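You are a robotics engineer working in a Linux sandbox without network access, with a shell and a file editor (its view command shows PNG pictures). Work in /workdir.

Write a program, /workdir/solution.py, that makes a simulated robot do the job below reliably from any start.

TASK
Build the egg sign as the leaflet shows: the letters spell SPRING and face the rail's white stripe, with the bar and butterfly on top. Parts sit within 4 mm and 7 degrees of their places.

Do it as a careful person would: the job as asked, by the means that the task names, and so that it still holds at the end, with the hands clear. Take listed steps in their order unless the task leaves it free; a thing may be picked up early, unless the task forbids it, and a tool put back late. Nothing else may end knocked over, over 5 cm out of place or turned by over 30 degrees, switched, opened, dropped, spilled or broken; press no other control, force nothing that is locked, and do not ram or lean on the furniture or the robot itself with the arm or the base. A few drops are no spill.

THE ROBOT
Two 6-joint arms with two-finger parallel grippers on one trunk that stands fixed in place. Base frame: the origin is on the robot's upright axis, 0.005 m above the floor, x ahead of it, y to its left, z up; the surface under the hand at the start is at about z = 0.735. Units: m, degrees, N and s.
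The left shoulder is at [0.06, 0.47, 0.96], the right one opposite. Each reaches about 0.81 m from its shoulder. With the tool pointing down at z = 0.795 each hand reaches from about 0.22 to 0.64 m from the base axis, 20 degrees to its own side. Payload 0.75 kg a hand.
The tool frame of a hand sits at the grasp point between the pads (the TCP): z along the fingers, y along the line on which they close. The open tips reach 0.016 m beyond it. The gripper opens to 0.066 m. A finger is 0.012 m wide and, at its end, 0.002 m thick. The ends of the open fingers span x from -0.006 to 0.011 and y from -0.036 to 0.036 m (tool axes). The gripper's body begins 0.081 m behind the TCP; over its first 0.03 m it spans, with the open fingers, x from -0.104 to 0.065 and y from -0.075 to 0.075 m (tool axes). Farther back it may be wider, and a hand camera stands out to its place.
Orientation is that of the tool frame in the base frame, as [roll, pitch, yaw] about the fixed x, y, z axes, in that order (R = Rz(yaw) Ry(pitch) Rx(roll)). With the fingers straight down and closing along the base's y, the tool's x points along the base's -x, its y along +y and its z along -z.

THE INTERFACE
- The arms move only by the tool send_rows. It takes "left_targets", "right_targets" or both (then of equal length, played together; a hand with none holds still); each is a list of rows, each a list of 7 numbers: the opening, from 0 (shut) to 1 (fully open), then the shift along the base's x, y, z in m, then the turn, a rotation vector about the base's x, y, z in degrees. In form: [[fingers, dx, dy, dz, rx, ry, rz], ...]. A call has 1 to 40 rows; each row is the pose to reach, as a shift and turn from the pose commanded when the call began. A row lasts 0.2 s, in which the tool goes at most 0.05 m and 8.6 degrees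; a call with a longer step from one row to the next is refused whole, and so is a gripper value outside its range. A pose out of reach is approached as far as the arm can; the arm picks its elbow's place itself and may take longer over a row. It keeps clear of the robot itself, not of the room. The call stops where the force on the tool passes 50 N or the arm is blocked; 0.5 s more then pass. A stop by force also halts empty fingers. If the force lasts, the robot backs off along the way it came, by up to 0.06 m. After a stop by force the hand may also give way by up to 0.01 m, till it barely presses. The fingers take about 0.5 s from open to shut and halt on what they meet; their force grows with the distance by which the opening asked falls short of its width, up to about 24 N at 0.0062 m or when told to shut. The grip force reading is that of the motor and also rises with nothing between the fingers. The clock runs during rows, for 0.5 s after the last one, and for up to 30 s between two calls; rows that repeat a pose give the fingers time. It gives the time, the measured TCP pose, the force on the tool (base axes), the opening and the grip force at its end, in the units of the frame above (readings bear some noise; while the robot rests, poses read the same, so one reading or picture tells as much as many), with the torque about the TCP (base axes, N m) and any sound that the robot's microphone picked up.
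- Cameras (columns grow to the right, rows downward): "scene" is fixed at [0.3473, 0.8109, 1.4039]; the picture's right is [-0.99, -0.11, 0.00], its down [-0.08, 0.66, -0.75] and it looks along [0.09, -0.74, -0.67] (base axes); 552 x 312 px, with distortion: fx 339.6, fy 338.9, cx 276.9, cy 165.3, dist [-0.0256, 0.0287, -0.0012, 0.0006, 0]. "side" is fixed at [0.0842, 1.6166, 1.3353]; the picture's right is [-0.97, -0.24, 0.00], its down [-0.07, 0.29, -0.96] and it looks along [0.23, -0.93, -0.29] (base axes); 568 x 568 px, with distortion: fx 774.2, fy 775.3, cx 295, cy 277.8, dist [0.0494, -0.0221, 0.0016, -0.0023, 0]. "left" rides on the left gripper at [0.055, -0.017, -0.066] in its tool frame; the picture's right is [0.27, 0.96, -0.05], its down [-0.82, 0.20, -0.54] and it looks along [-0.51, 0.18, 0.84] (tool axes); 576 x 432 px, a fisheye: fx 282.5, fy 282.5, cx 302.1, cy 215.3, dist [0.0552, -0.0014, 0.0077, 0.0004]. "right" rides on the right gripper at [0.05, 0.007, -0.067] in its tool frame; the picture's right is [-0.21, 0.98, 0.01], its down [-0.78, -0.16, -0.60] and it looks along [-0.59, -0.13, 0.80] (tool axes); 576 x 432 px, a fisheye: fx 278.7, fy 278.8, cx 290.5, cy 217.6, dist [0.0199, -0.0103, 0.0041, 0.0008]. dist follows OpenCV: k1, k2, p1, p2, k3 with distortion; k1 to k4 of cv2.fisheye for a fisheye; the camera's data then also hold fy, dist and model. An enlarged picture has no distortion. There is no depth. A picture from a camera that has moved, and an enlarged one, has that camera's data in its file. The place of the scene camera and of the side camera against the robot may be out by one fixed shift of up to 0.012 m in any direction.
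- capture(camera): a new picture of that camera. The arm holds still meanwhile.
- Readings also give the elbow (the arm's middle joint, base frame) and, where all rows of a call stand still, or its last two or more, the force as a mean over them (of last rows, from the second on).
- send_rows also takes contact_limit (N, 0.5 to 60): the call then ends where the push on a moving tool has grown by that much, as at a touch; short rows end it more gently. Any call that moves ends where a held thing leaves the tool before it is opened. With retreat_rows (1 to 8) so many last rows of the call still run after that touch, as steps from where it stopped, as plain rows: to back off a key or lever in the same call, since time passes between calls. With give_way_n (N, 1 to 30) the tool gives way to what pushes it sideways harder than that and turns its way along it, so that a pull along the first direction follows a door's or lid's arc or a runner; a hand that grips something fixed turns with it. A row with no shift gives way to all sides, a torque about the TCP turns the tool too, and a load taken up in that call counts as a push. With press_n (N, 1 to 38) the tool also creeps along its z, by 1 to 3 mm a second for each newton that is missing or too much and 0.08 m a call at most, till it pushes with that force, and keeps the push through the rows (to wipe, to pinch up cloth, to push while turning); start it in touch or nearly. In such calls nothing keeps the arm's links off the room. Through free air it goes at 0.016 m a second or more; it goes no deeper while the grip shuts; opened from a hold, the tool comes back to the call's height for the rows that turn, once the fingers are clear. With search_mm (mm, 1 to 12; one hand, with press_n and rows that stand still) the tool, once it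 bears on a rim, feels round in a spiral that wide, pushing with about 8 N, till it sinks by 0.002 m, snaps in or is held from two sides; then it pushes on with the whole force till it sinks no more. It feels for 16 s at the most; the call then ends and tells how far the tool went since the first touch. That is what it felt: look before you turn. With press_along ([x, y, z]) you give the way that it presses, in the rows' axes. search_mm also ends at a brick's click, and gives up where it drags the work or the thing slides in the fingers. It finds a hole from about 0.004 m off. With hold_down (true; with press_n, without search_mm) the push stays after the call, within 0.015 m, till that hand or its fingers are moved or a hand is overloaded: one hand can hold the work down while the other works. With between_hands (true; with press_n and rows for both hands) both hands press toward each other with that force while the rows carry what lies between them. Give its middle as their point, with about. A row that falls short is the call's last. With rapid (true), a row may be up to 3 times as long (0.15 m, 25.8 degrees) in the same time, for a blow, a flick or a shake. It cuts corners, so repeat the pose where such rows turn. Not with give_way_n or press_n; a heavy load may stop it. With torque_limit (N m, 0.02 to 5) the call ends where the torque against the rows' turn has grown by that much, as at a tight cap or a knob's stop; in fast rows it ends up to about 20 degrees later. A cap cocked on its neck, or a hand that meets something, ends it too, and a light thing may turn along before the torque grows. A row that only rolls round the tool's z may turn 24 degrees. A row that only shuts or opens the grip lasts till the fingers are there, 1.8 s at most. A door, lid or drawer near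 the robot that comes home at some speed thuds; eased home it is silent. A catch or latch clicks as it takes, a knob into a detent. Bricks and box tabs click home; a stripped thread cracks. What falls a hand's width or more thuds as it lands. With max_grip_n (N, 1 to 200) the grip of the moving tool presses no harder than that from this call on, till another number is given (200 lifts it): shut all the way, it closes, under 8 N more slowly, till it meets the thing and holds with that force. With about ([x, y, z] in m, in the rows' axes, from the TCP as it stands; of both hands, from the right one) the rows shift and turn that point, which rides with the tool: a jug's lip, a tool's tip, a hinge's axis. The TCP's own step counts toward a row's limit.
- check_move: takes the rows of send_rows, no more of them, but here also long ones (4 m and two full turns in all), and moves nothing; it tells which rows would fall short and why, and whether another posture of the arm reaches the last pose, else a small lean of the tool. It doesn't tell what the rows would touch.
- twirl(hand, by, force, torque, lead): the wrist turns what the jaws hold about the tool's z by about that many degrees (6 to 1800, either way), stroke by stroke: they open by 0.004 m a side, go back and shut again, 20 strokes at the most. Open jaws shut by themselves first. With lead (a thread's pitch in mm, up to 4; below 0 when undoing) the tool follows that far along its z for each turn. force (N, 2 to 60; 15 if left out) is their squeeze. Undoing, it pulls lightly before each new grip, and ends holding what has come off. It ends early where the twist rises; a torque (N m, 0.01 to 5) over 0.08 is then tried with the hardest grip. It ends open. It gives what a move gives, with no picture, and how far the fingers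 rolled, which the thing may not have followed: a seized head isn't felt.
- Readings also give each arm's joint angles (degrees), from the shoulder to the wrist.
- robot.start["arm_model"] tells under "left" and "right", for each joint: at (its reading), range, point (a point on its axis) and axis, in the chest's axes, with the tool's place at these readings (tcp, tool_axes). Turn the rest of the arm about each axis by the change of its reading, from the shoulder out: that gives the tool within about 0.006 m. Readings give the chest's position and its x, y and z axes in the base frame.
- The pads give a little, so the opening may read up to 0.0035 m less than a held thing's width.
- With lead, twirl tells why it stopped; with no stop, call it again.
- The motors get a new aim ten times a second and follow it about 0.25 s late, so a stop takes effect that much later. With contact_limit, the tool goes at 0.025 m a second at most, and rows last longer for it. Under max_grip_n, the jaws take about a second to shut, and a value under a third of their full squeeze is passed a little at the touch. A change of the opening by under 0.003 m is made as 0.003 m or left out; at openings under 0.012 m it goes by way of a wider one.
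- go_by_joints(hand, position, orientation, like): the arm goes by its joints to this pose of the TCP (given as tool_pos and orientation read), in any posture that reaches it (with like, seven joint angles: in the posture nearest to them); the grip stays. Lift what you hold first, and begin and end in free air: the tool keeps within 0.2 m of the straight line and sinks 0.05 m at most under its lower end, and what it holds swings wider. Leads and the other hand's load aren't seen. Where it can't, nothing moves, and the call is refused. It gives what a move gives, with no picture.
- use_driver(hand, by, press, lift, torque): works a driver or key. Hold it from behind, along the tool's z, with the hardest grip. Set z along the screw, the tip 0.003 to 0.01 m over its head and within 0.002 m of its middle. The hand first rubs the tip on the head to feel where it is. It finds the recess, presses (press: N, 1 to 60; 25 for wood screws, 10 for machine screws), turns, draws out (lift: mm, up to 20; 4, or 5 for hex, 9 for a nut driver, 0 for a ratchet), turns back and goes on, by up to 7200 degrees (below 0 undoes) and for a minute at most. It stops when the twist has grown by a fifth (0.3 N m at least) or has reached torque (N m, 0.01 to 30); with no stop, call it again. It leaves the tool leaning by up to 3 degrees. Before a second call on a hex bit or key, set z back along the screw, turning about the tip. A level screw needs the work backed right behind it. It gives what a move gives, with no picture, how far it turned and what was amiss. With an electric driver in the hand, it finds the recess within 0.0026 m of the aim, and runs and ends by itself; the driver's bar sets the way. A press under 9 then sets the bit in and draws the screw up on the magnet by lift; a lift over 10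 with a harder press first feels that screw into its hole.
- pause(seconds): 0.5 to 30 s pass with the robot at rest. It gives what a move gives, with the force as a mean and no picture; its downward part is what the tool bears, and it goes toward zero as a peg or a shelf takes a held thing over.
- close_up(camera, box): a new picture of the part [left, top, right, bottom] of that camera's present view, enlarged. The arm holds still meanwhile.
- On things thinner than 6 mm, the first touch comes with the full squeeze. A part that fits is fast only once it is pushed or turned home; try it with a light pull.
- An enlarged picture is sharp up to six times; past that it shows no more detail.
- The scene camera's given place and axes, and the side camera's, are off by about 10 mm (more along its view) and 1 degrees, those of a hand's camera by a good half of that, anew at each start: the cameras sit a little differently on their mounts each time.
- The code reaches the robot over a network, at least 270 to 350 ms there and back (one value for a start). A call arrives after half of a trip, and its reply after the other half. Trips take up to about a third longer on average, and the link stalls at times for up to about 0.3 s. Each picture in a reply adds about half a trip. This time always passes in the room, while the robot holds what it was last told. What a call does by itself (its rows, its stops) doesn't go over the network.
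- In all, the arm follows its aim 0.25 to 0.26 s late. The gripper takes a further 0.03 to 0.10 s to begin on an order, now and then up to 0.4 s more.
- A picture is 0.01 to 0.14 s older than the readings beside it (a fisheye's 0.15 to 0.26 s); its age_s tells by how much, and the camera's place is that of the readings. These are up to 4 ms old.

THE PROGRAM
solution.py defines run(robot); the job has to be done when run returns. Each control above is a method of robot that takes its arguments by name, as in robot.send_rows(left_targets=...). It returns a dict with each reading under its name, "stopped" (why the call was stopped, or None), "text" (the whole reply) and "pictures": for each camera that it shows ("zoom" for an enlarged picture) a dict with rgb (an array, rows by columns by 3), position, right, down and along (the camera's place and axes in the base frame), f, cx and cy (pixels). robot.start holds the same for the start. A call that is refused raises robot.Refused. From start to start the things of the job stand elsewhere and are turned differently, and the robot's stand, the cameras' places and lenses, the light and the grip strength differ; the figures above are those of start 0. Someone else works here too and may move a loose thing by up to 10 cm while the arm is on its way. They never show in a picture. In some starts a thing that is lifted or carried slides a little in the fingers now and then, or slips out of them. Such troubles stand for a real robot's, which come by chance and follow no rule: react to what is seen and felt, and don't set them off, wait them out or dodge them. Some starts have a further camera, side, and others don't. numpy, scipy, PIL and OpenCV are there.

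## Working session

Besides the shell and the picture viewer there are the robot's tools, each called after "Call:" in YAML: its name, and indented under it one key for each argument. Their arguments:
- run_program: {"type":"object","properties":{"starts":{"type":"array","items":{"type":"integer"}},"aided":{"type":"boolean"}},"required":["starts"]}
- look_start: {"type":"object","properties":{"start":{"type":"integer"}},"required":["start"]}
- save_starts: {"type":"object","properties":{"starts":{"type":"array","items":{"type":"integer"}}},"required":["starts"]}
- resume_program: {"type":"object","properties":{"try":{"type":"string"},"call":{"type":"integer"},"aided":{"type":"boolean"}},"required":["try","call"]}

Start 0 reads:
clock: 0.0
left_tool_pos: [0.3094, 0.1725, 1.0831]
left_orientation: [179.1, -0.8, 179.9]
left_force: [0.1, -0.5, 0.5]
left_moment: [-0.01, -0.01, 0.02]
left_opening: 0.0659
left_finger_force: 0.1
left_joint angles: [50.0, 6.8, 0.0, 77.1, 0.1, 97.3, 49.8]
left_elbow: [0.121, 0.398, 1.2509]
right_tool_pos: [0.3353, -0.1094, 1.0333]
right_orientation: [-179.0, -0.8, -179.7]
right_force: [-1.0, -0.2, 0.8]
right_moment: [-0.01, 0.0, -0.02]
right_opening: 0.0659
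right_finger_force: 0.1
right_joint angles: [52.6, 20.0, 0.0, 67.8, 0.1, 93.5, 52.2]
right_elbow: [0.1561, -0.3439, 1.2218]
chest position: [0.0, -0.0001, 0.9599]
chest axes: [[1.0, 0.0, 0.0], [0.0, 1.0, 0.0], [0.0, 0.0, 1.0]]
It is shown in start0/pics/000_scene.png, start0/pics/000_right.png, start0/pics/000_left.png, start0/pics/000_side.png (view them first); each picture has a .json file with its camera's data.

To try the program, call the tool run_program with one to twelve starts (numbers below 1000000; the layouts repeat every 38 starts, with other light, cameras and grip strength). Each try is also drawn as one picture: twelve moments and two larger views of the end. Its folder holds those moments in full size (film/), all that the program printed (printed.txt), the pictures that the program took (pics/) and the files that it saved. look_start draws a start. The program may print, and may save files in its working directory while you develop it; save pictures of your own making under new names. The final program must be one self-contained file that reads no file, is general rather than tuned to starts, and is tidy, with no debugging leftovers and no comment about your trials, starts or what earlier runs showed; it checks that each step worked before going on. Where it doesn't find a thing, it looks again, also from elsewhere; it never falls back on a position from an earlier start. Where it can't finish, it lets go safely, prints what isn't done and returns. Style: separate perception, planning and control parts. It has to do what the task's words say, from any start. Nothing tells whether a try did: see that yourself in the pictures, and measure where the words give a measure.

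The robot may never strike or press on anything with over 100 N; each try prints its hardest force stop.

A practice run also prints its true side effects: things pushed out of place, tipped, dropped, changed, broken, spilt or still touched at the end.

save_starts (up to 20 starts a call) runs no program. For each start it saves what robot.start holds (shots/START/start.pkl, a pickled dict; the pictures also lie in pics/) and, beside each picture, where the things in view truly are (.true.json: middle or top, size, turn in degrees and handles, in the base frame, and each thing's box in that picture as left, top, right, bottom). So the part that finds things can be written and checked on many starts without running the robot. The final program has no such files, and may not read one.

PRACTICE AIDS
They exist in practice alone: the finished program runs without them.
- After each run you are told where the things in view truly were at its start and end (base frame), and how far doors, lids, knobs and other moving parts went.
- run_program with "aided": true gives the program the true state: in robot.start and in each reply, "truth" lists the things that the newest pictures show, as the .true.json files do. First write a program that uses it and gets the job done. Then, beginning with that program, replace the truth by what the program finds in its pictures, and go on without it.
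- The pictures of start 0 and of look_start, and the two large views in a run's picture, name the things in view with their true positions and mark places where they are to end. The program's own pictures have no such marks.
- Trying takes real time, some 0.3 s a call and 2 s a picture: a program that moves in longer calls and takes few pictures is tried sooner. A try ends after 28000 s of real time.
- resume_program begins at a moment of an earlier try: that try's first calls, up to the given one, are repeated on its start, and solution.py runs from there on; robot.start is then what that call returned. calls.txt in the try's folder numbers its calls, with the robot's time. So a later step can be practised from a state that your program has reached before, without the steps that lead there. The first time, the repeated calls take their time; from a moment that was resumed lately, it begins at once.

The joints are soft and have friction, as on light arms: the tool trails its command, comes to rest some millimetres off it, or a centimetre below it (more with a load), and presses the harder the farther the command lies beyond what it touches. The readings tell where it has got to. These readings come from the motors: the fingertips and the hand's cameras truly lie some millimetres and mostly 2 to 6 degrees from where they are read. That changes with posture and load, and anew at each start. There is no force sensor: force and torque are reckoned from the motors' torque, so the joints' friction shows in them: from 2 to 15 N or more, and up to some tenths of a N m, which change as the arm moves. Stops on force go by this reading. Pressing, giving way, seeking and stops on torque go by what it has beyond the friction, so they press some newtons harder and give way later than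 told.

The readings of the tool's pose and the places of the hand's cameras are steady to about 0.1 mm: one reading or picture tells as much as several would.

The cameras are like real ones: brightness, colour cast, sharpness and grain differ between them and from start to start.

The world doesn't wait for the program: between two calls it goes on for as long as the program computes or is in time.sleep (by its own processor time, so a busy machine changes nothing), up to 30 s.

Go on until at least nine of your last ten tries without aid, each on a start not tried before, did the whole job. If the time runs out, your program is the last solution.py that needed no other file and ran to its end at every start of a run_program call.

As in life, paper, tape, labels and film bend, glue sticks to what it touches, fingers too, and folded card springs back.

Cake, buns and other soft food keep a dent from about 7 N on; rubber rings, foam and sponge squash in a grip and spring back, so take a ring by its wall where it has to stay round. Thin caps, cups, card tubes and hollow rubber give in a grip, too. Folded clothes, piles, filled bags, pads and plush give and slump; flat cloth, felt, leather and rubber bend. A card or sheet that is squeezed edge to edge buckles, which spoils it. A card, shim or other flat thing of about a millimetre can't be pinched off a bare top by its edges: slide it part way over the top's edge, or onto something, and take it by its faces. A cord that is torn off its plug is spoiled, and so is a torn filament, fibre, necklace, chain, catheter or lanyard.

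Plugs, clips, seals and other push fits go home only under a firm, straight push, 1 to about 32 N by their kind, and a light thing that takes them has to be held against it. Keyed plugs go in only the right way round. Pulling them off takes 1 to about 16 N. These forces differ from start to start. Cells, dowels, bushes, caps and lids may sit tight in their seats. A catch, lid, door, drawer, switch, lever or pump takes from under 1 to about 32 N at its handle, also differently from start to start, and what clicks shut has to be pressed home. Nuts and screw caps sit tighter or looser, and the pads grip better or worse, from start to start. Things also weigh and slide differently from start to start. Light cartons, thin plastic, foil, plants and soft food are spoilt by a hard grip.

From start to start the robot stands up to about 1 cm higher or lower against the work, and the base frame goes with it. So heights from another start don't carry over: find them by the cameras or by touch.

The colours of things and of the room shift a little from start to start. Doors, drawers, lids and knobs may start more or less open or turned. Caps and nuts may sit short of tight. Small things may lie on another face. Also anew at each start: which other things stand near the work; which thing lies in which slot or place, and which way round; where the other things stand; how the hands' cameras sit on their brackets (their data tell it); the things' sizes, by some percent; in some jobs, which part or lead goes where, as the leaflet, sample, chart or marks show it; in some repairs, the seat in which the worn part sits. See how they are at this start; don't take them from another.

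```bash
cd /workdir; ls -laR . | head -50; cat start0/pics/*.json; nproc; free -g; python3 -c "import cv2, scipy, numpy; print(cv2.__version__, scipy.__version__, numpy.__version__)"; pip list 2>/dev/null
```

```text
.:
total 16
drwxr-xr-x  4 agent agent 4096 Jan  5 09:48 .
drwxr-xr-x 22 root  root  4096 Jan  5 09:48 ..
drwxr-xr-x  2 agent agent 4096 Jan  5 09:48 pics
drwxr-xr-x  3 agent agent 4096 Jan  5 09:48 start0

./pics:
total 8
drwxr-xr-x 2 agent agent 4096 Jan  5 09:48 .
drwxr-xr-x 4 agent agent 4096 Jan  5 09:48 ..

./start0:
total 12
drwxr-xr-x 3 agent agent 4096 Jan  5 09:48 .
drwxr-xr-x 4 agent agent 4096 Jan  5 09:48 ..
drwxr-xr-x 2 agent agent 4096 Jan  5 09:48 pics

./start0/pics:
total 1428
drwxr-xr-x 2 agent agent   4096 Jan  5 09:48 .
drwxr-xr-x 3 agent agent   4096 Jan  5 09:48 ..
-rw-r--r-- 1 agent agent    274 Jan  1  1970 000_left.json
-rw-r--r-- 1 agent agent 387774 Jan  1  1970 000_left.png
-rw-r--r-- 1 agent agent    275 Jan  1  1970 000_right.json
-rw-r--r-- 1 agent agent 302497 Jan  1  1970 000_right.png
-rw-r--r-- 1 agent agent    278 Jan  1  1970 000_scene.json
-rw-r--r-- 1 agent agent 292664 Jan  1  1970 000_scene.png
-rw-r--r-- 1 agent agent    278 Jan  1  1970 000_side.json
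-rw-r--r-- 1 agent agent 448146 Jan  1  1970 000_side.png
{"position": [0.2552, 0.1559, 1.1495], "right": [-0.2637, 0.9622, 0.0677], "down": [0.8276, 0.1896, 0.5284], "along": [0.4955, 0.1953, -0.8463], "f": 282.5, "cx": 302.1, "cy": 215.3, "fy": 282.5, "dist": [0.0552, -0.0014, 0.0077, 0.0004], "model": "fisheye", "age_s": 0.199}{"position": [0.2863, -0.1012, 1.1005], "right": [0.201, 0.979, -0.0329], "down": [0.7905, -0.1422, 0.5958], "along": [0.5786, -0.1456, -0.8025], "f": 278.7, "cx": 290.5, "cy": 217.6, "fy": 278.8, "dist": [0.0199, -0.0103, 0.0041, 0.0008], "model": "fisheye", "age_s": 0.223}{"position": [0.3473, 0.8109, 1.4039], "right": [-0.9934, -0.1146, 0.0], "down": [-0.0763, 0.6615, -0.7461], "along": [0.0855, -0.7412, -0.6659], "f": 339.6, "cx": 276.9, "cy": 165.3, "fy": 338.9, "dist": [-0.0256, 0.0287, -0.0012, 0.0006, 0], "model": "radial", "age_s": 0.128}{"position": [0.0842, 1.6166, 1.3353], "right": [-0.9706, -0.2405, 0.0], "down": [-0.0708, 0.2858, -0.9557], "along": [0.2299, -0.9276, -0.2945], "f": 774.2, "cx": 295.0, "cy": 277.8, "fy": 775.3, "dist": [0.0494, -0.0221, 0.0016, -0.0023, 0], "model": "radial", "age_s": 0.138}2
               total        used        free      shared  buff/cache   available
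Mem:               3           0           3           0           0           3
Swap:              0           0           0
4.12.0 1.16.1 2.3.5
```

View /workdir/start0/pics/000_scene.png

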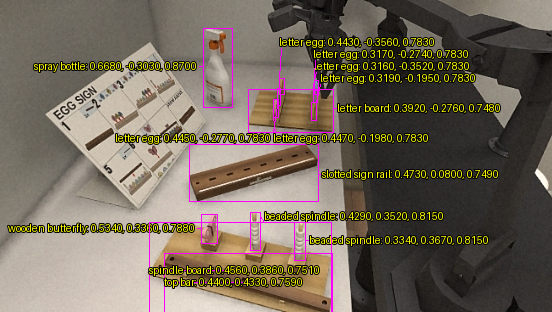

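View /workdir/start0/pics/000_right.png

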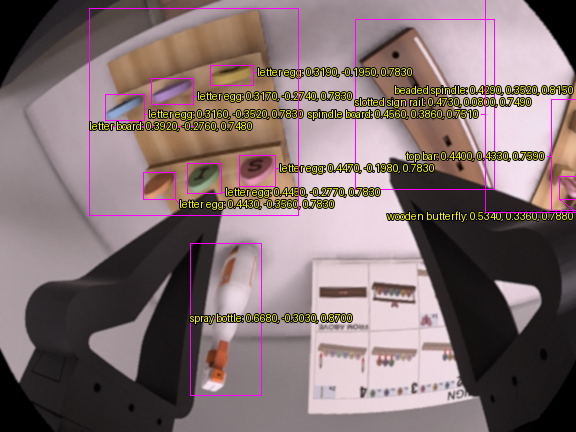

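View /workdir/start0/pics/000_left.png

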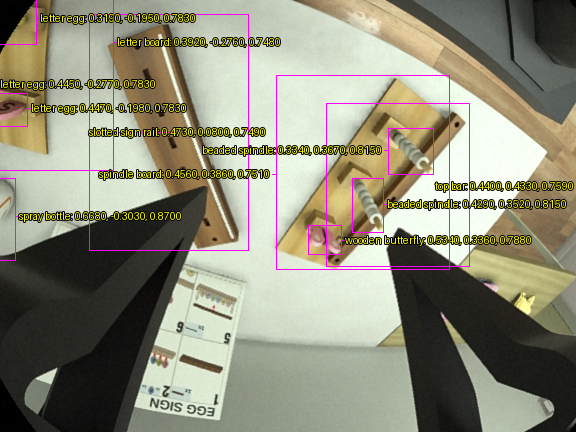

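View /workdir/start0/pics/000_side.png

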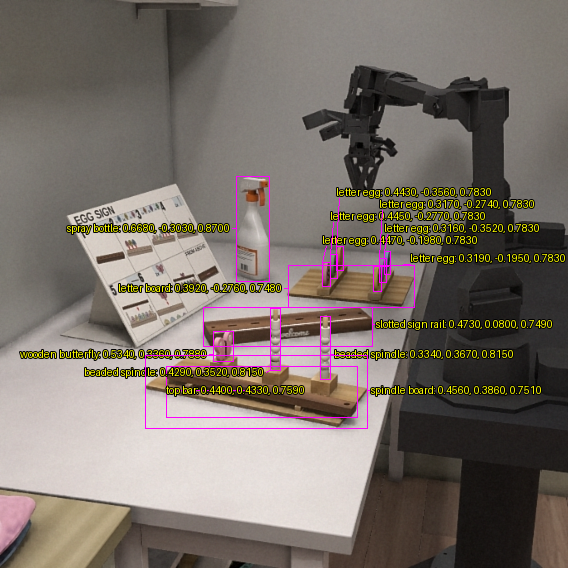

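Call:
save_starts:
  starts: [0,1,2,3,4,5,6,7,8,9,10,11,12,13,14,15,16,17,18,19]

```text
shots/0: start.pkl, pics/000_scene.true.json, pics/000_right.true.json, pics/000_left.true.json, pics/000_side.true.json
shots/1: start.pkl, pics/000_scene.true.json, pics/000_right.true.json, pics/000_left.true.json, pics/000_side.true.json
shots/2: start.pkl, pics/000_scene.true.json, pics/000_right.true.json, pics/000_left.true.json, pics/000_side.true.json
shots/3: start.pkl, pics/000_scene.true.json, pics/000_right.true.json, pics/000_left.true.json, pics/000_side.true.json
shots/4: start.pkl, pics/000_scene.true.json, pics/000_right.true.json, pics/000_left.true.json, pics/000_side.true.json
shots/5: start.pkl, pics/000_scene.true.json, pics/000_right.true.json, pics/000_left.true.json, pics/000_side.true.json
shots/6: start.pkl, pics/000_scene.true.json, pics/000_right.true.json, pics/000_left.true.json, pics/000_side.true.json
shots/7: start.pkl, pics/000_scene.true.json, pics/000_right.true.json, pics/000_left.true.json, pics/000_side.true.json
shots/8: start.pkl, pics/000_scene.true.json, pics/000_right.true.json, pics/000_left.true.json, pics/000_side.true.json
shots/9: start.pkl, pics/000_scene.true.json, pics/000_right.true.json, pics/000_left.true.json, pics/000_side.true.json
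shots/10: start.pkl, pics/000_scene.true.json, pics/000_right.true.json, pics/000_left.true.json, pics/000_side.true.json
shots/11: start.pkl, pics/000_scene.true.json, pics/000_right.true.json, pics/000_left.true.json, pics/000_side.true.json
shots/12: start.pkl, pics/000_scene.true.json, pics/000_right.true.json, pics/000_left.true.json, pics/000_side.true.json
shots/13: start.pkl, pics/000_scene.true.json, pics/000_right.true.json, pics/000_left.true.json, pics/000_side.true.json
shots/14: start.pkl, pics/000_scene.true.json, pics/000_right.true.json, pics/000_left.true.json, pics/000_side.true.json
shots/15: start.pkl, pics/000_scene.true.json, pics/000_right.true.json, pics/000_left.true.json, pics/000_side.true.json
shots/16: start.pkl, pics/000_scene.true.json, pics/000_right.true.json, pics/000_left.true.json, pics/000_side.true.json
shots/17: start.pkl, pics/000_scene.true.json, pics/000_right.true.json, pics/000_left.true.json, pics/000_side.true.json
shots/18: start.pkl, pics/000_scene.true.json, pics/000_right.true.json, pics/000_left.true.json, pics/000_side.true.json
shots/19: start.pkl, pics/000_scene.true.json, pics/000_right.true.json, pics/000_left.true.json, pics/000_side.true.json
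```

Call:
look_start:
  start: 1

```text
clock: 0.0
left_tool_pos: [0.3472, 0.0638, 1.0243]
left_orientation: [178.9, -0.9, 179.7]
left_force: [0.1, -0.2, -1.5]
left_moment: [0.01, -0.02, -0.01]
left_opening: 0.066
left_finger_force: 0.0
left_joint angles: [54.7, 30.8, 0.0, 52.2, 0.1, 98.5, 54.4]
left_elbow: [0.1781, 0.3032, 1.187]
right_tool_pos: [0.3649, -0.2033, 1.0384]
right_orientation: [-179.3, -0.9, -179.6]
right_force: [0.5, -0.3, 0.7]
right_moment: [-0.01, -0.03, -0.02]
right_opening: 0.066
right_finger_force: 0.0
right_joint angles: [41.1, 9.7, 0.0, 81.8, 0.1, 89.7, 40.6]
right_elbow: [0.1421, -0.3979, 1.2461]
chest position: [0.0, -0.0001, 0.9601]
chest axes: [[1.0, 0.0, 0.0], [0.0, 1.0, 0.0], [0.0, 0.0, 1.0]]
pictures: runs/002_start1/pics/000_scene.png, runs/002_start1/pics/000_right.png, runs/002_start1/pics/000_left.png, runs/002_start1/pics/000_side.png
```

Call:
save_starts:
  starts: [20,21,22,23,24,25,26,27,28,29,30,31,32,33,34,35,36,37]

```text
shots/20: start.pkl, pics/000_scene.true.json, pics/000_right.true.json, pics/000_left.true.json, pics/000_side.true.json
shots/21: start.pkl, pics/000_scene.true.json, pics/000_right.true.json, pics/000_left.true.json, pics/000_side.true.json
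shots/22: start.pkl, pics/000_scene.true.json, pics/000_right.true.json, pics/000_left.true.json, pics/000_side.true.json
shots/23: start.pkl, pics/000_scene.true.json, pics/000_right.true.json, pics/000_left.true.json, pics/000_side.true.json
shots/24: start.pkl, pics/000_scene.true.json, pics/000_right.true.json, pics/000_left.true.json, pics/000_side.true.json
shots/25: start.pkl, pics/000_scene.true.json, pics/000_right.true.json, pics/000_left.true.json, pics/000_side.true.json
shots/26: start.pkl, pics/000_scene.true.json, pics/000_right.true.json, pics/000_left.true.json, pics/000_side.true.json
shots/27: start.pkl, pics/000_scene.true.json, pics/000_right.true.json, pics/000_left.true.json, pics/000_side.true.json
shots/28: start.pkl, pics/000_scene.true.json, pics/000_right.true.json, pics/000_left.true.json, pics/000_side.true.json
shots/29: start.pkl, pics/000_scene.true.json, pics/000_right.true.json, pics/000_left.true.json, pics/000_side.true.json
shots/30: start.pkl, pics/000_scene.true.json, pics/000_right.true.json, pics/000_left.true.json, pics/000_side.true.json
shots/31: start.pkl, pics/000_scene.true.json, pics/000_right.true.json, pics/000_left.true.json, pics/000_side.true.json
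shots/32: start.pkl, pics/000_scene.true.json, pics/000_right.true.json, pics/000_left.true.json, pics/000_side.true.json
shots/33: start.pkl, pics/000_scene.true.json, pics/000_right.true.json, pics/000_left.true.json, pics/000_side.true.json
shots/34: start.pkl, pics/000_scene.true.json, pics/000_right.true.json, pics/000_left.true.json, pics/000_side.true.json
shots/35: start.pkl, pics/000_scene.true.json, pics/000_right.true.json, pics/000_left.true.json, pics/000_side.true.json
shots/36: start.pkl, pics/000_scene.true.json, pics/000_right.true.json, pics/000_left.true.json, pics/000_side.true.json
shots/37: start.pkl, pics/000_scene.true.json, pics/000_right.true.json, pics/000_left.true.json, pics/000_side.true.json
```

View /workdir/runs/002_start1/pics/000_side.png

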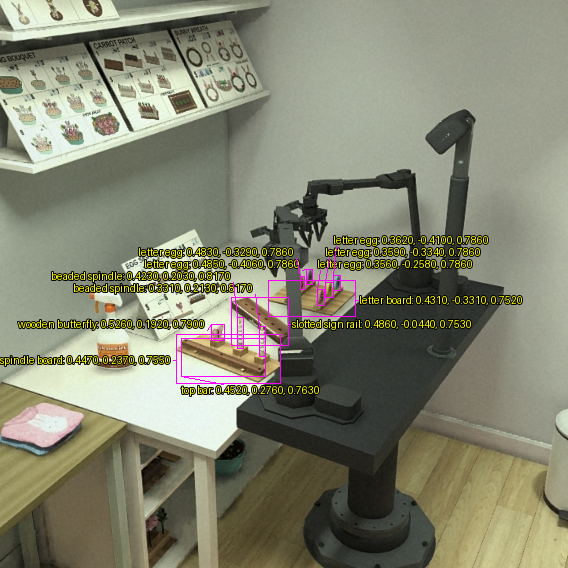

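```bash
cd /workdir; mkdir -p dev; cat > dev/tab.py <<'E'
import json,glob,pickle,numpy as np
def things(s):
    out={}
    for f in sorted(glob.glob(f'/workdir/shots/{s}/pics/*.true.json')):
        for t in json.load(open(f))['things']:
            out[(t['name'],tuple(t['centre']))]=t
    return list(out.values())
if __name__=='__main__':
  for s in range(38):
    T=things(s); d=pickle.load(open(f'shots/{s}/start.pkl','rb'))
    def g(n): return [t for t in T if t['name']==n]
    f=lambda t:'%.3f %.3f %4d'%(t['centre'][0],t['centre'][1],t['yaw'])
    r=g('slotted sign rail')[0]
    print(s,'rail',f(r),r['size'],r['foot_top_z'],'| LB',f(g('letter board')[0]),'| SB',f(g('spindle board')[0]),'| bar',f(g('top bar')[0]),'side' in d['pictures'],np.round(d['pictures']['scene']['position'],2), d['pictures']['scene']['rgb'].shape[:2],d['pictures']['left']['rgb'].shape[:2],d['pictures']['left'].get('model'),[t['name'] for t in T if t['name'] not in('slotted sign rail','letter board','spindle board','top bar','letter egg','beaded spindle','wooden butterfly')])
E
python3 dev/tab.py
python3 - <<'E'
import cv2,numpy as np,pickle
for k,rng in enumerate([range(0,12),range(12,24)]):
    ims=[cv2.resize(pickle.load(open(f'/workdir/shots/{s}/start.pkl','rb'))['pictures']['scene']['rgb'][...,::-1],(520,340)) for s in rng]
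    cv2.imwrite(f'/workdir/dev/m{k}.png',np.vstack([np.hstack(ims[i:i+3]) for i in range(0,12,3)]))
E
```

```text
0 rail 0.473 0.080 -149 [0.362, 0.08, 0.028] [0.735, 0.763] | LB 0.392 -0.276  -91 | SB 0.456 0.386  -99 | bar 0.440 0.433  170 True [0.35 0.81 1.4 ] (312, 552) (432, 576) fisheye ['spray bottle']
1 rail 0.486 -0.044  152 [0.35, 0.077, 0.027] [0.739, 0.766] | LB 0.431 -0.331  -88 | SB 0.447 0.237  -96 | bar 0.452 0.276   -6 True [0.6  0.64 1.38] (312, 552) (432, 576) fisheye []
2 rail 0.520 -0.008 -105 [0.346, 0.076, 0.026] [0.738, 0.764] | LB 0.433 -0.337  -79 | SB 0.444 0.296  -95 | bar 0.414 0.370   15 True [0.48 0.74 1.42] (312, 552) (432, 576) fisheye []
3 rail 0.418 0.047  -71 [0.347, 0.077, 0.027] [0.734, 0.76] | LB 0.404 -0.303  -91 | SB 0.424 0.339  -89 | bar 0.432 0.510  -21 True [-0.01  1.15  1.57] (312, 552) (432, 576) fisheye []
4 rail 0.558 0.030  -43 [0.327, 0.072, 0.025] [0.736, 0.761] | LB 0.449 -0.368  -98 | SB 0.517 0.272  -80 | bar 0.490 0.342  169 True [0.36 0.72 1.4 ] (312, 552) (432, 576) fisheye []
5 rail 0.412 -0.042   98 [0.334, 0.074, 0.026] [0.746, 0.771] | LB 0.409 -0.368  -89 | SB 0.447 0.244  -86 | bar 0.484 0.307  170 True [0.56 0.63 1.49] (312, 552) (432, 576) fisheye ['spray bottle']
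6 rail 0.535 0.103  -71 [0.316, 0.07, 0.024] [0.731, 0.755] | LB 0.516 -0.259  -83 | SB 0.508 0.388  -89 | bar 0.690 0.346   74 True [0.21 1.14 2.14] (312, 552) (432, 576) fisheye []
7 rail 0.431 -0.113  126 [0.364, 0.08, 0.028] [0.739, 0.767] | LB 0.417 -0.436  -82 | SB 0.525 0.181  -92 | bar 0.523 0.243  180 True [0.41 0.95 1.53] (312, 552) (432, 576) fisheye ['egg sign leaflet']
8 rail 0.345 -0.075   99 [0.364, 0.08, 0.028] [0.732, 0.76] | LB 0.398 -0.417  -91 | SB 0.514 0.197  -95 | bar 0.526 0.232  175 True [0.12 0.35 1.61] (312, 552) (432, 576) fisheye ['egg sign leaflet']
9 rail 0.489 0.020  149 [0.335, 0.074, 0.026] [0.735, 0.761] | LB 0.415 -0.299  -87 | SB 0.509 0.274  -99 | bar 0.516 0.339 -174 True [0.49 0.71 1.41] (312, 552) (432, 576) fisheye []
10 rail 0.527 -0.054 -172 [0.315, 0.069, 0.024] [0.749, 0.773] | LB 0.412 -0.360 -106 | SB 0.556 0.219  -93 | bar 0.501 0.260  174 True [0.48 0.52 1.58] (312, 552) (432, 576) fisheye ['spray bottle']
11 rail 0.376 0.088  -54 [0.317, 0.07, 0.024] [0.744, 0.769] | LB 0.432 -0.224  -80 | SB 0.430 0.363  -95 | bar 0.560 0.296  -87 True [0.64 0.72 1.46] (312, 552) (432, 576) fisheye []
12 rail 0.431 0.080 -139 [0.342, 0.075, 0.026] [0.746, 0.772] | LB 0.407 -0.249  -85 | SB 0.409 0.335  -73 | bar 0.394 0.398 -153 True [0.22 1.48 1.88] (312, 552) (432, 576) fisheye []
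13 rail 0.499 -0.011  -50 [0.321, 0.071, 0.025] [0.734, 0.758] | LB 0.427 -0.332  -93 | SB 0.546 0.312  -89 | bar 0.533 0.352 -164 True [-0.3   0.85  2.19] (312, 552) (432, 576) fisheye ['spray bottle']
14 rail 0.522 -0.034  -49 [0.319, 0.07, 0.024] [0.741, 0.765] | LB 0.440 -0.381 -116 | SB 0.523 0.262  -94 | bar 0.469 0.316 -176 True [0.16 0.38 1.65] (312, 552) (432, 576) fisheye []
15 rail 0.478 0.070  -13 [0.354, 0.078, 0.027] [0.745, 0.772] | LB 0.427 -0.199  -90 | SB 0.473 0.394  -90 | bar 0.463 0.420 -169 True [0.37 0.79 1.45] (312, 552) (432, 576) fisheye []
16 rail 0.391 0.058  -73 [0.329, 0.073, 0.025] [0.738, 0.764] | LB 0.473 -0.286  -79 | SB 0.436 0.312  -92 | bar 0.433 0.393  -15 True [0.45 0.7  1.53] (312, 552) (432, 576) fisheye ['spray bottle']
17 rail 0.478 0.015  -29 [0.317, 0.07, 0.024] [0.732, 0.756] | LB 0.413 -0.283  -63 | SB 0.363 0.356  -82 | bar 0.397 0.306  101 True [-0.44  1.    1.96] (312, 552) (432, 576) fisheye []
18 rail 0.511 0.112 -118 [0.335, 0.074, 0.026] [0.745, 0.771] | LB 0.529 -0.243  -76 | SB 0.528 0.386  -54 | bar 0.501 0.426 -136 True [ 0.21 -0.43  1.66] (312, 552) (432, 576) fisheye []
19 rail 0.581 0.010  -42 [0.354, 0.078, 0.027] [0.746, 0.774] | LB 0.559 -0.346  -91 | SB 0.566 0.299  -91 | bar 0.556 0.340   -1 True [0.22 0.84 1.73] (312, 552) (432, 576) fisheye []
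20 rail 0.568 -0.058 -180 [0.329, 0.073, 0.025] [0.744, 0.769] | LB 0.495 -0.281  -71 | SB 0.478 0.298  -61 | bar 0.452 0.340   14 True [0.74 0.97 1.66] (312, 552) (432, 576) fisheye []Traceback (most recent call last):
  File "/workdir/dev/tab.py", line 14, in <module>
    print(s,'rail',f(r),r['size'],r['foot_top_z'],'| LB',f(g('letter board')[0]),'| SB',f(g('spindle board')[0]),'| bar',f(g('top bar')[0]),'side' in d['pictures'],np.round(d['pictures']['scene']['position'],2), d['pictures']['scene']['rgb'].shape[:2],d['pictures']['left']['rgb'].shape[:2],d['pictures']['left'].get('model'),[t['name'] for t in T if t['name'] not in('slotted sign rail','letter board','spindle board','top bar','letter egg','beaded spindle','wooden butterfly')])
                                                           ~~~~~~~~~~~~~~~~~^^^
IndexError: list index out of range
```

View /workdir/dev/m0.png

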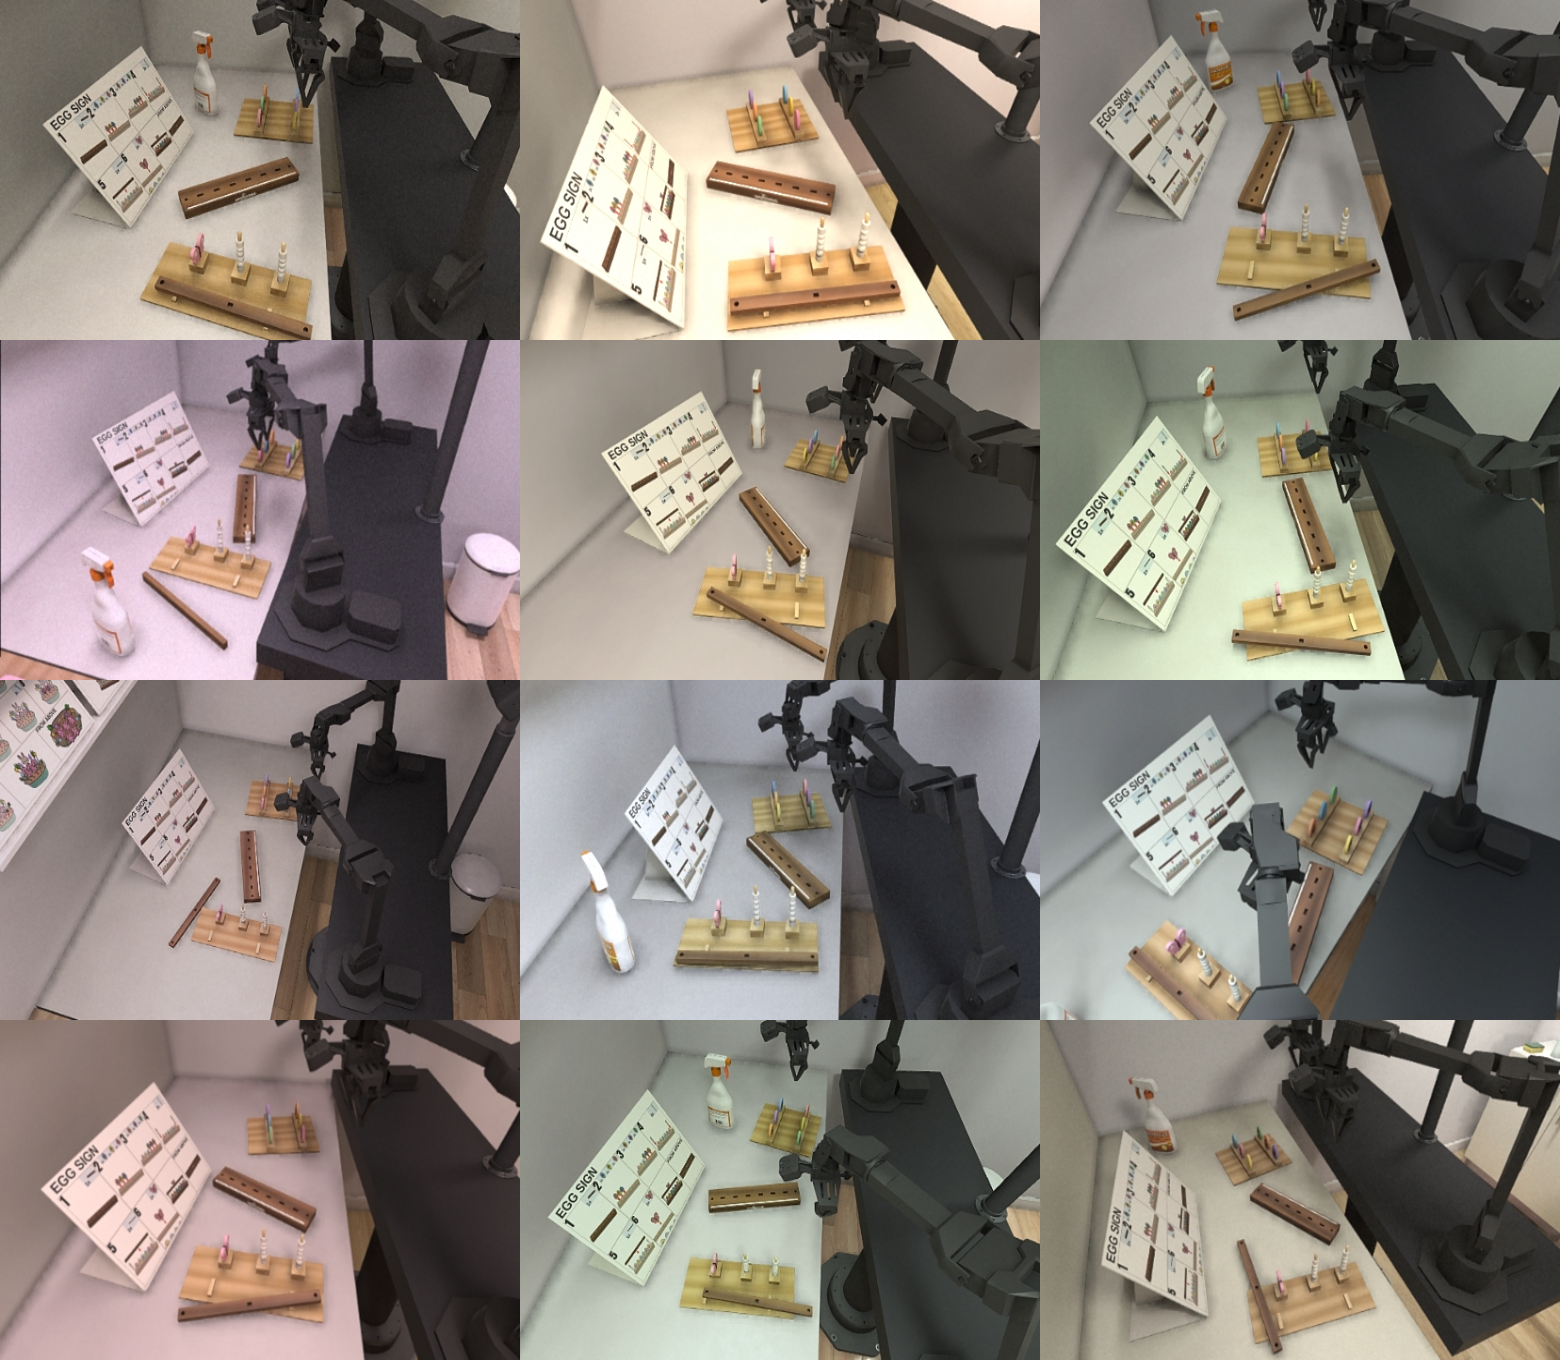

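```bash
cd /workdir; cat > dev/tab.py <<'E'
import json,glob,pickle,numpy as np
def things(s):
    out={}
    for f in sorted(glob.glob(f'/workdir/shots/{s}/pics/*.true.json')):
        for t in json.load(open(f))['things']:
            out[(t['name'],tuple(t['centre']))]=t
    return list(out.values())
if __name__=='__main__':
  for s in range(38):
    T=things(s); d=pickle.load(open(f'shots/{s}/start.pkl','rb'))
    def g(n): return [t for t in T if t['name']==n]
    f=lambda l:' '.join('%.3f %.3f %4d'%(t['centre'][0],t['centre'][1],t['yaw']) for t in l)
    r=g('slotted sign rail')[0]; z=r['foot_top_z'][0]
    b=g('top bar')
    print(s,('rail '+f([r])+' LB '+f(g('letter board'))+' SB '+f(g('spindle board'))+' bar '+f(b)) if s>20 else '',r['size'][0],[(t['size'],t['tilt'],np.round(np.array(t['foot_top_z'])-z,3).tolist()) for t in b],len(g('letter egg')),set(t['tilt'] for t in T if t['name']!='top bar'))
E
python3 dev/tab.py
python3 - <<'E'
import cv2,numpy as np,pickle
for k,rng in enumerate([range(12,38)]):
    ims=[cv2.resize(pickle.load(open(f'/workdir/shots/{s}/start.pkl','rb'))['pictures']['scene']['rgb'][...,::-1],(400,226),interpolation=cv2.INTER_AREA) for s in rng]
    ims+= [ims[0]*0]*2
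    cv2.imwrite(f'/workdir/dev/m{k}.png',np.vstack([np.hstack(ims[i:i+4]) for i in range(0,28,4)]))
E
```

```text
0  0.362 [([0.357, 0.026, 0.015], 0, [0.017, 0.032])] 6 {0}
1  0.35 [([0.346, 0.025, 0.014], 0, [0.017, 0.031])] 6 {0}
2  0.346 [([0.342, 0.024, 0.014], 4, [0.0, 0.038])] 6 {0}
3  0.347 [([0.343, 0.025, 0.014], 90, [-0.001, 0.024])] 6 {0}
4  0.327 [([0.323, 0.023, 0.013], 3, [0.0, 0.032])] 6 {0}
5  0.334 [([0.33, 0.024, 0.014], 3, [0.002, 0.036])] 6 {0}
6  0.316 [([0.312, 0.022, 0.013], 0, [0.0, 0.013])] 6 {0}
7  0.364 [([0.359, 0.026, 0.015], 0, [0.017, 0.032])] 6 {0}
8  0.364 [([0.36, 0.026, 0.015], 0, [0.017, 0.032])] 6 {0}
9  0.335 [([0.331, 0.024, 0.014], 5, [0.0, 0.036])] 6 {0}
10  0.315 [([0.311, 0.022, 0.013], 0, [0.015, 0.028])] 6 {0}
11  0.317 [([0.313, 0.022, 0.013], 0, [0.008, 0.021])] 6 {0}
12  0.342 [([0.338, 0.024, 0.014], 11, [0.0, 0.038])] 6 {0}
13  0.321 [([0.318, 0.023, 0.013], 2, [0.007, 0.031])] 6 {0}
14  0.319 [([0.315, 0.022, 0.013], 2, [0.008, 0.033])] 6 {0}
15  0.354 [([0.35, 0.025, 0.015], 0, [0.017, 0.031])] 6 {0}
16  0.329 [([0.325, 0.023, 0.014], 3, [0.001, 0.033])] 6 {0}
17  0.317 [([0.313, 0.022, 0.013], 0, [0.007, 0.02])] 6 {0}
18  0.335 [([0.331, 0.024, 0.014], 0, [0.016, 0.029])] 6 {0}
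19  0.354 [([0.349, 0.025, 0.015], 0, [0.017, 0.032])] 6 {0}
20  0.329 [([0.325, 0.023, 0.014], 2, [0.006, 0.032])] 6 {0}
21 rail 0.553 0.151  179 LB  SB 0.523 0.331  -83 bar 0.498 0.373   26 0.363 [([0.359, 0.026, 0.015], 2, [0.006, 0.036])] 6 {0}
22 rail 0.637 0.085 -156 LB 0.544 -0.254  -89 SB 0.611 0.324  -93 bar 0.628 0.358  164 0.353 [([0.349, 0.025, 0.015], 0, [0.017, 0.031])] 6 {0}
23 rail 0.549 0.056   -9 LB 0.489 -0.299  -65 SB 0.510 0.296  -98 bar 0.515 0.316  173 0.338 [([0.334, 0.024, 0.014], 0, [0.016, 0.03])] 6 {0}
24 rail 0.542 0.033   24 LB 0.507 -0.343 -115 SB 0.549 0.245  -83 bar 0.555 0.285  174 0.336 [([0.332, 0.024, 0.014], 0, [0.016, 0.03])] 6 {0}
25 rail 0.532 0.021   13 LB 0.428 -0.326  -94 SB 0.489 0.365  -77 bar 0.519 0.353  101 0.356 [([0.352, 0.025, 0.015], 0, [0.008, 0.023])] 6 {0}
26 rail 0.448 -0.123 -157 LB 0.388 -0.385 -119 SB 0.485 0.145  -96 bar 0.488 0.191 -180 0.321 [([0.317, 0.023, 0.013], 0, [0.016, 0.029])] 6 {0}
27 rail 0.574 0.075  -32 LB 0.553 -0.245  -68 SB 0.558 0.390  -80 bar 0.544 0.439   12 0.334 [([0.33, 0.024, 0.014], 0, [0.016, 0.029])] 6 {0}
28 rail 0.513 0.011  150 LB 0.383 -0.272  -88 SB 0.466 0.269  -97 bar 0.481 0.329   16 0.357 [([0.353, 0.025, 0.015], 5, [0.0, 0.037])] 6 {0}
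29 rail 0.465 -0.097  153 LB 0.410 -0.358  -98 SB 0.531 0.178 -103 bar 0.521 0.237  166 0.349 [([0.344, 0.025, 0.014], 0, [0.016, 0.031])] 6 {0}
30 rail 0.510 0.038 -175 LB 0.468 -0.318  -88 SB 0.520 0.310  -94 bar 0.481 0.381  -12 0.367 [([0.363, 0.026, 0.015], 28, [-0.001, 0.044])] 6 {0}
31 rail 0.527 0.082  -29 LB 0.517 -0.225  -94 SB 0.493 0.388  -93 bar 0.591 0.436  169 0.341 [([0.337, 0.024, 0.014], 0, [0.016, 0.03])] 6 {0}
32 rail 0.513 0.079  141 LB 0.484 -0.271 -110 SB 0.513 0.396  -93 bar 0.577 0.448  138 0.338 [([0.334, 0.024, 0.014], 5, [0.0, 0.039])] 6 {0}
33 rail 0.473 0.112   76 LB 0.575 -0.204  -72 SB 0.527 0.420  -88 bar 0.668 0.433  -98 0.366 [([0.361, 0.026, 0.015], 0, [0.009, 0.024])] 6 {0}
34 rail 0.459 0.033   51 LB 0.454 -0.297  -94 SB 0.417 0.306  -89 bar 0.470 0.371 -173 0.334 [([0.33, 0.024, 0.014], 27, [0.0, 0.039])] 6 {0}
35 rail 0.480 0.002  179 LB 0.427 -0.217 -115 SB 0.412 0.389  -82 bar 0.389 0.423 -153 0.321 [([0.317, 0.023, 0.013], 2, [0.006, 0.032])] 6 {0}
36 rail 0.448 0.138 -179 LB 0.457 -0.202 -101 SB 0.430 0.320  -78 bar 0.411 0.408 -174 0.317 [([0.314, 0.022, 0.013], 8, [0.0, 0.021])] 6 {0}
37 rail 0.431 -0.037  -88 LB 0.450 -0.347  -88 SB  bar 0.714 0.225   79 0.346 [([0.342, 0.024, 0.014], 0, [0.009, 0.023])] 6 {0}
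```

View /workdir/dev/m0.png

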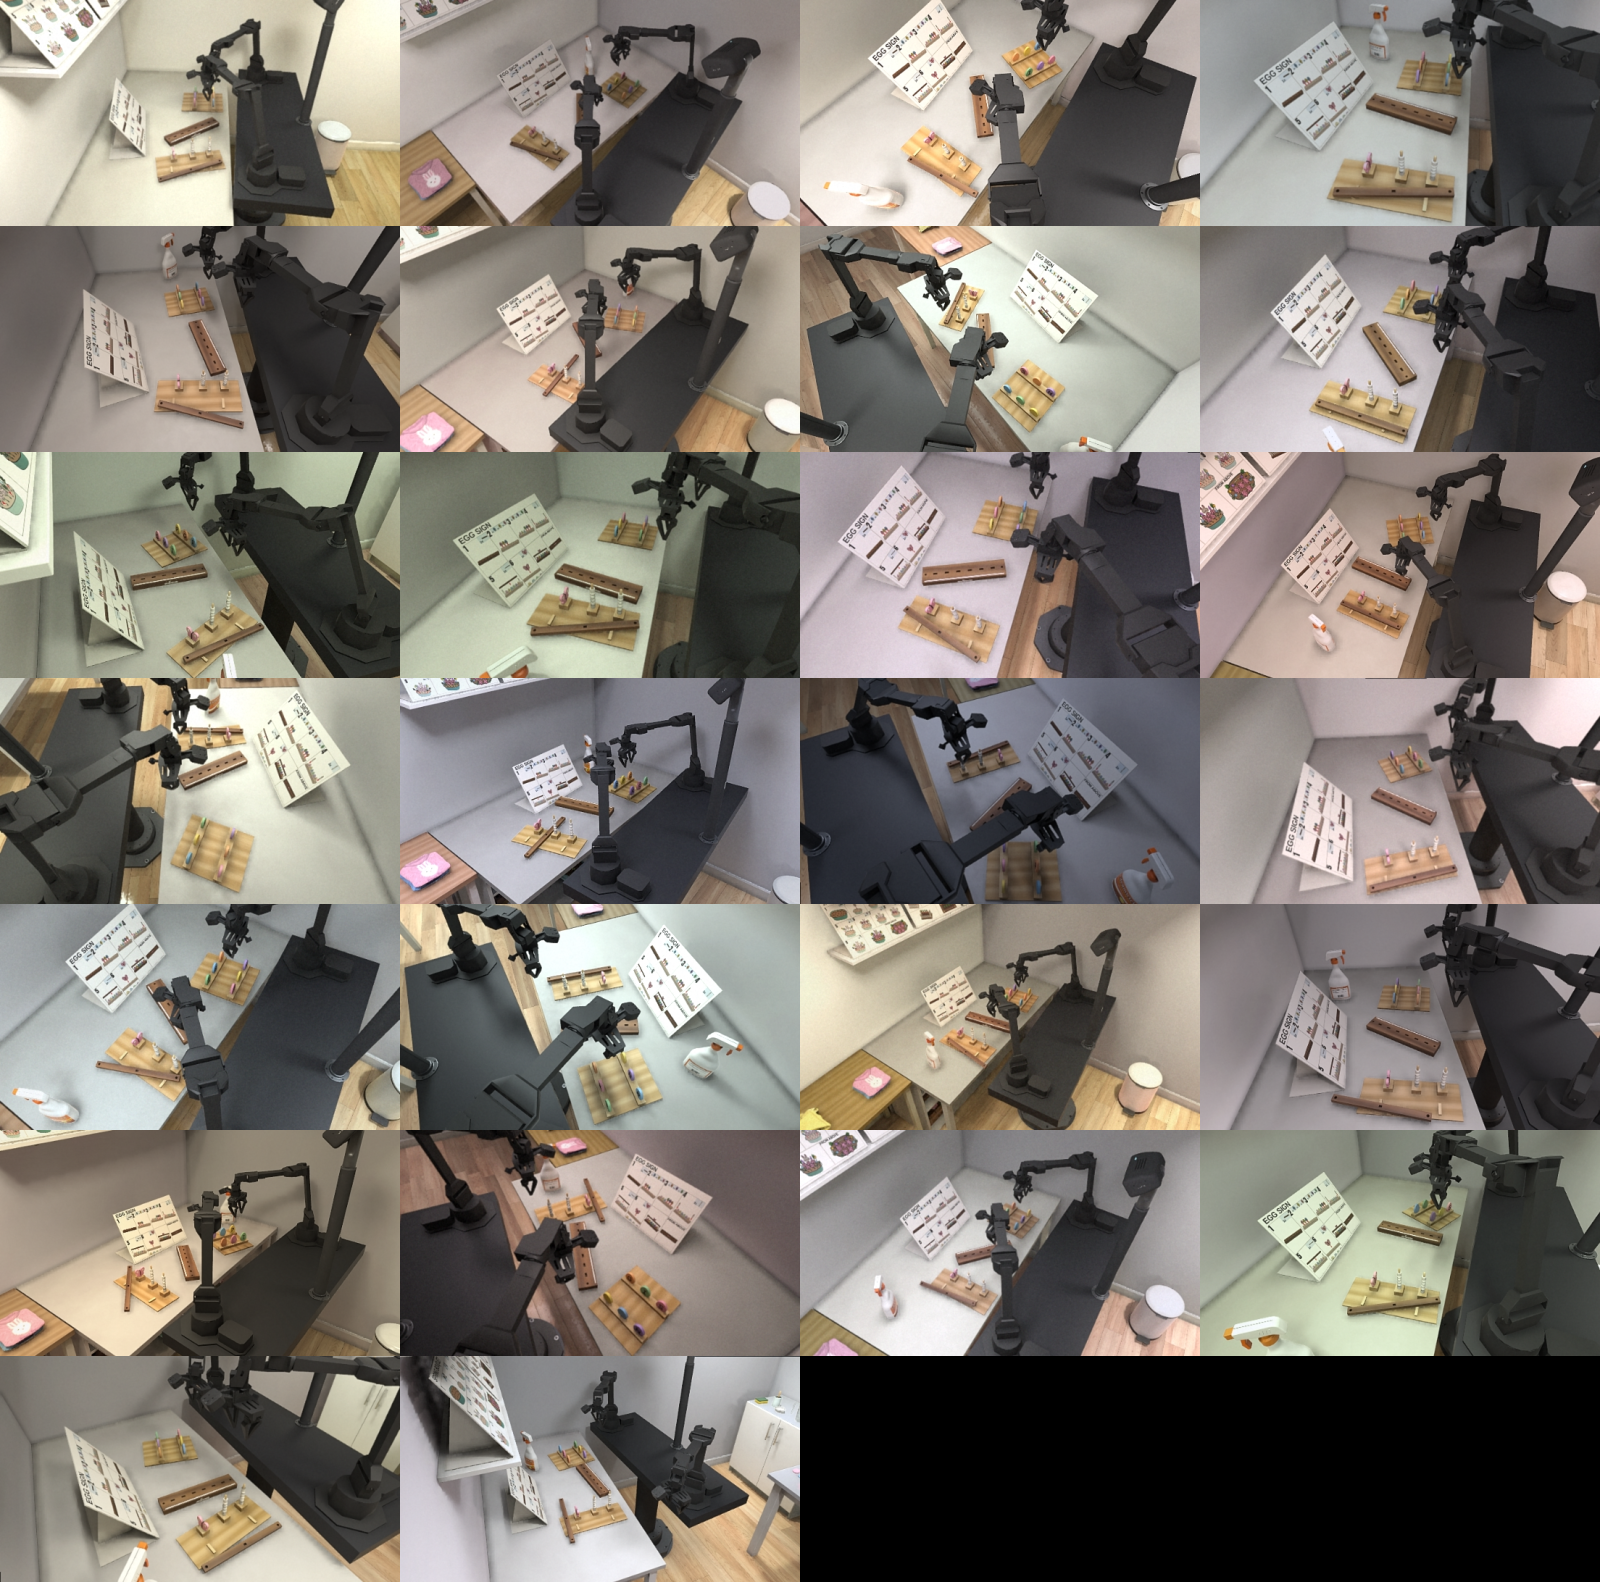

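```bash
cd /workdir; cat > solution.py <<'E'
import numpy as np, pickle, os, sys, time
from scipy.spatial.transform import Rotation as Rot
def down(yaw, pitch=0):
    return Rot.from_euler('z',yaw,degrees=True)*Rot.from_euler('y',-pitch,degrees=True)*Rot.from_matrix(np.diag([-1.,1,-1]))
def run(robot):
    print(os.getcwd(), os.listdir('.'), [a for a in dir(robot) if not a.startswith('_')])
    s=robot.start
    print(s.get('truth'))
    cmd={h:[np.array(s[h+'_tool_pos']),Rot.from_euler('xyz',s[h+'_orientation'],degrees=True)] for h in('left','right')}
    def move(h,p,R,g=1):
        d=np.array(p)-cmd[h][0]; r=(R*cmd[h][1].inv()).as_rotvec(degrees=True)
        n=int(max(np.linalg.norm(d)/.03,np.linalg.norm(r)/8))+1
        t=time.time()
        o=robot.send_rows(**{h+'_targets':[[g,*(d*i/n),*(r*i/n)] for i in range(1,n+1)]})
        cmd[h]=[np.array(p),R]
        print('MOVE',h,p,R.as_euler('xyz',degrees=True).round(1),time.time()-t,list(o.keys()),list(o['pictures']));print(o['text'])
        return o
    def zoom(c,b):
        o=robot.close_up(camera=c,box=b); p=o['pictures']['zoom']
        print({k:(v if k!='rgb' else v.shape) for k,v in p.items()}, o['text'])
    move('right',[.47,-.05,1.0],down(0,30))
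    o=robot.capture(camera='right'); print(o['text'],list(o))
    zoom('right',[150,50,450,275])
    zoom('side',[60,170,250,360])
    move('right',[.40,-.276,.88],down(0,10))
    robot.capture(camera='right')
    zoom('right',[150,50,450,275])
    move('left',[.43,.35,.96],down(0,0))
    robot.capture(camera='left')
    zoom('side',[190,290,350,450])
    zoom('scene',[180,130,330,215])
E
```

```text
(no output)
```

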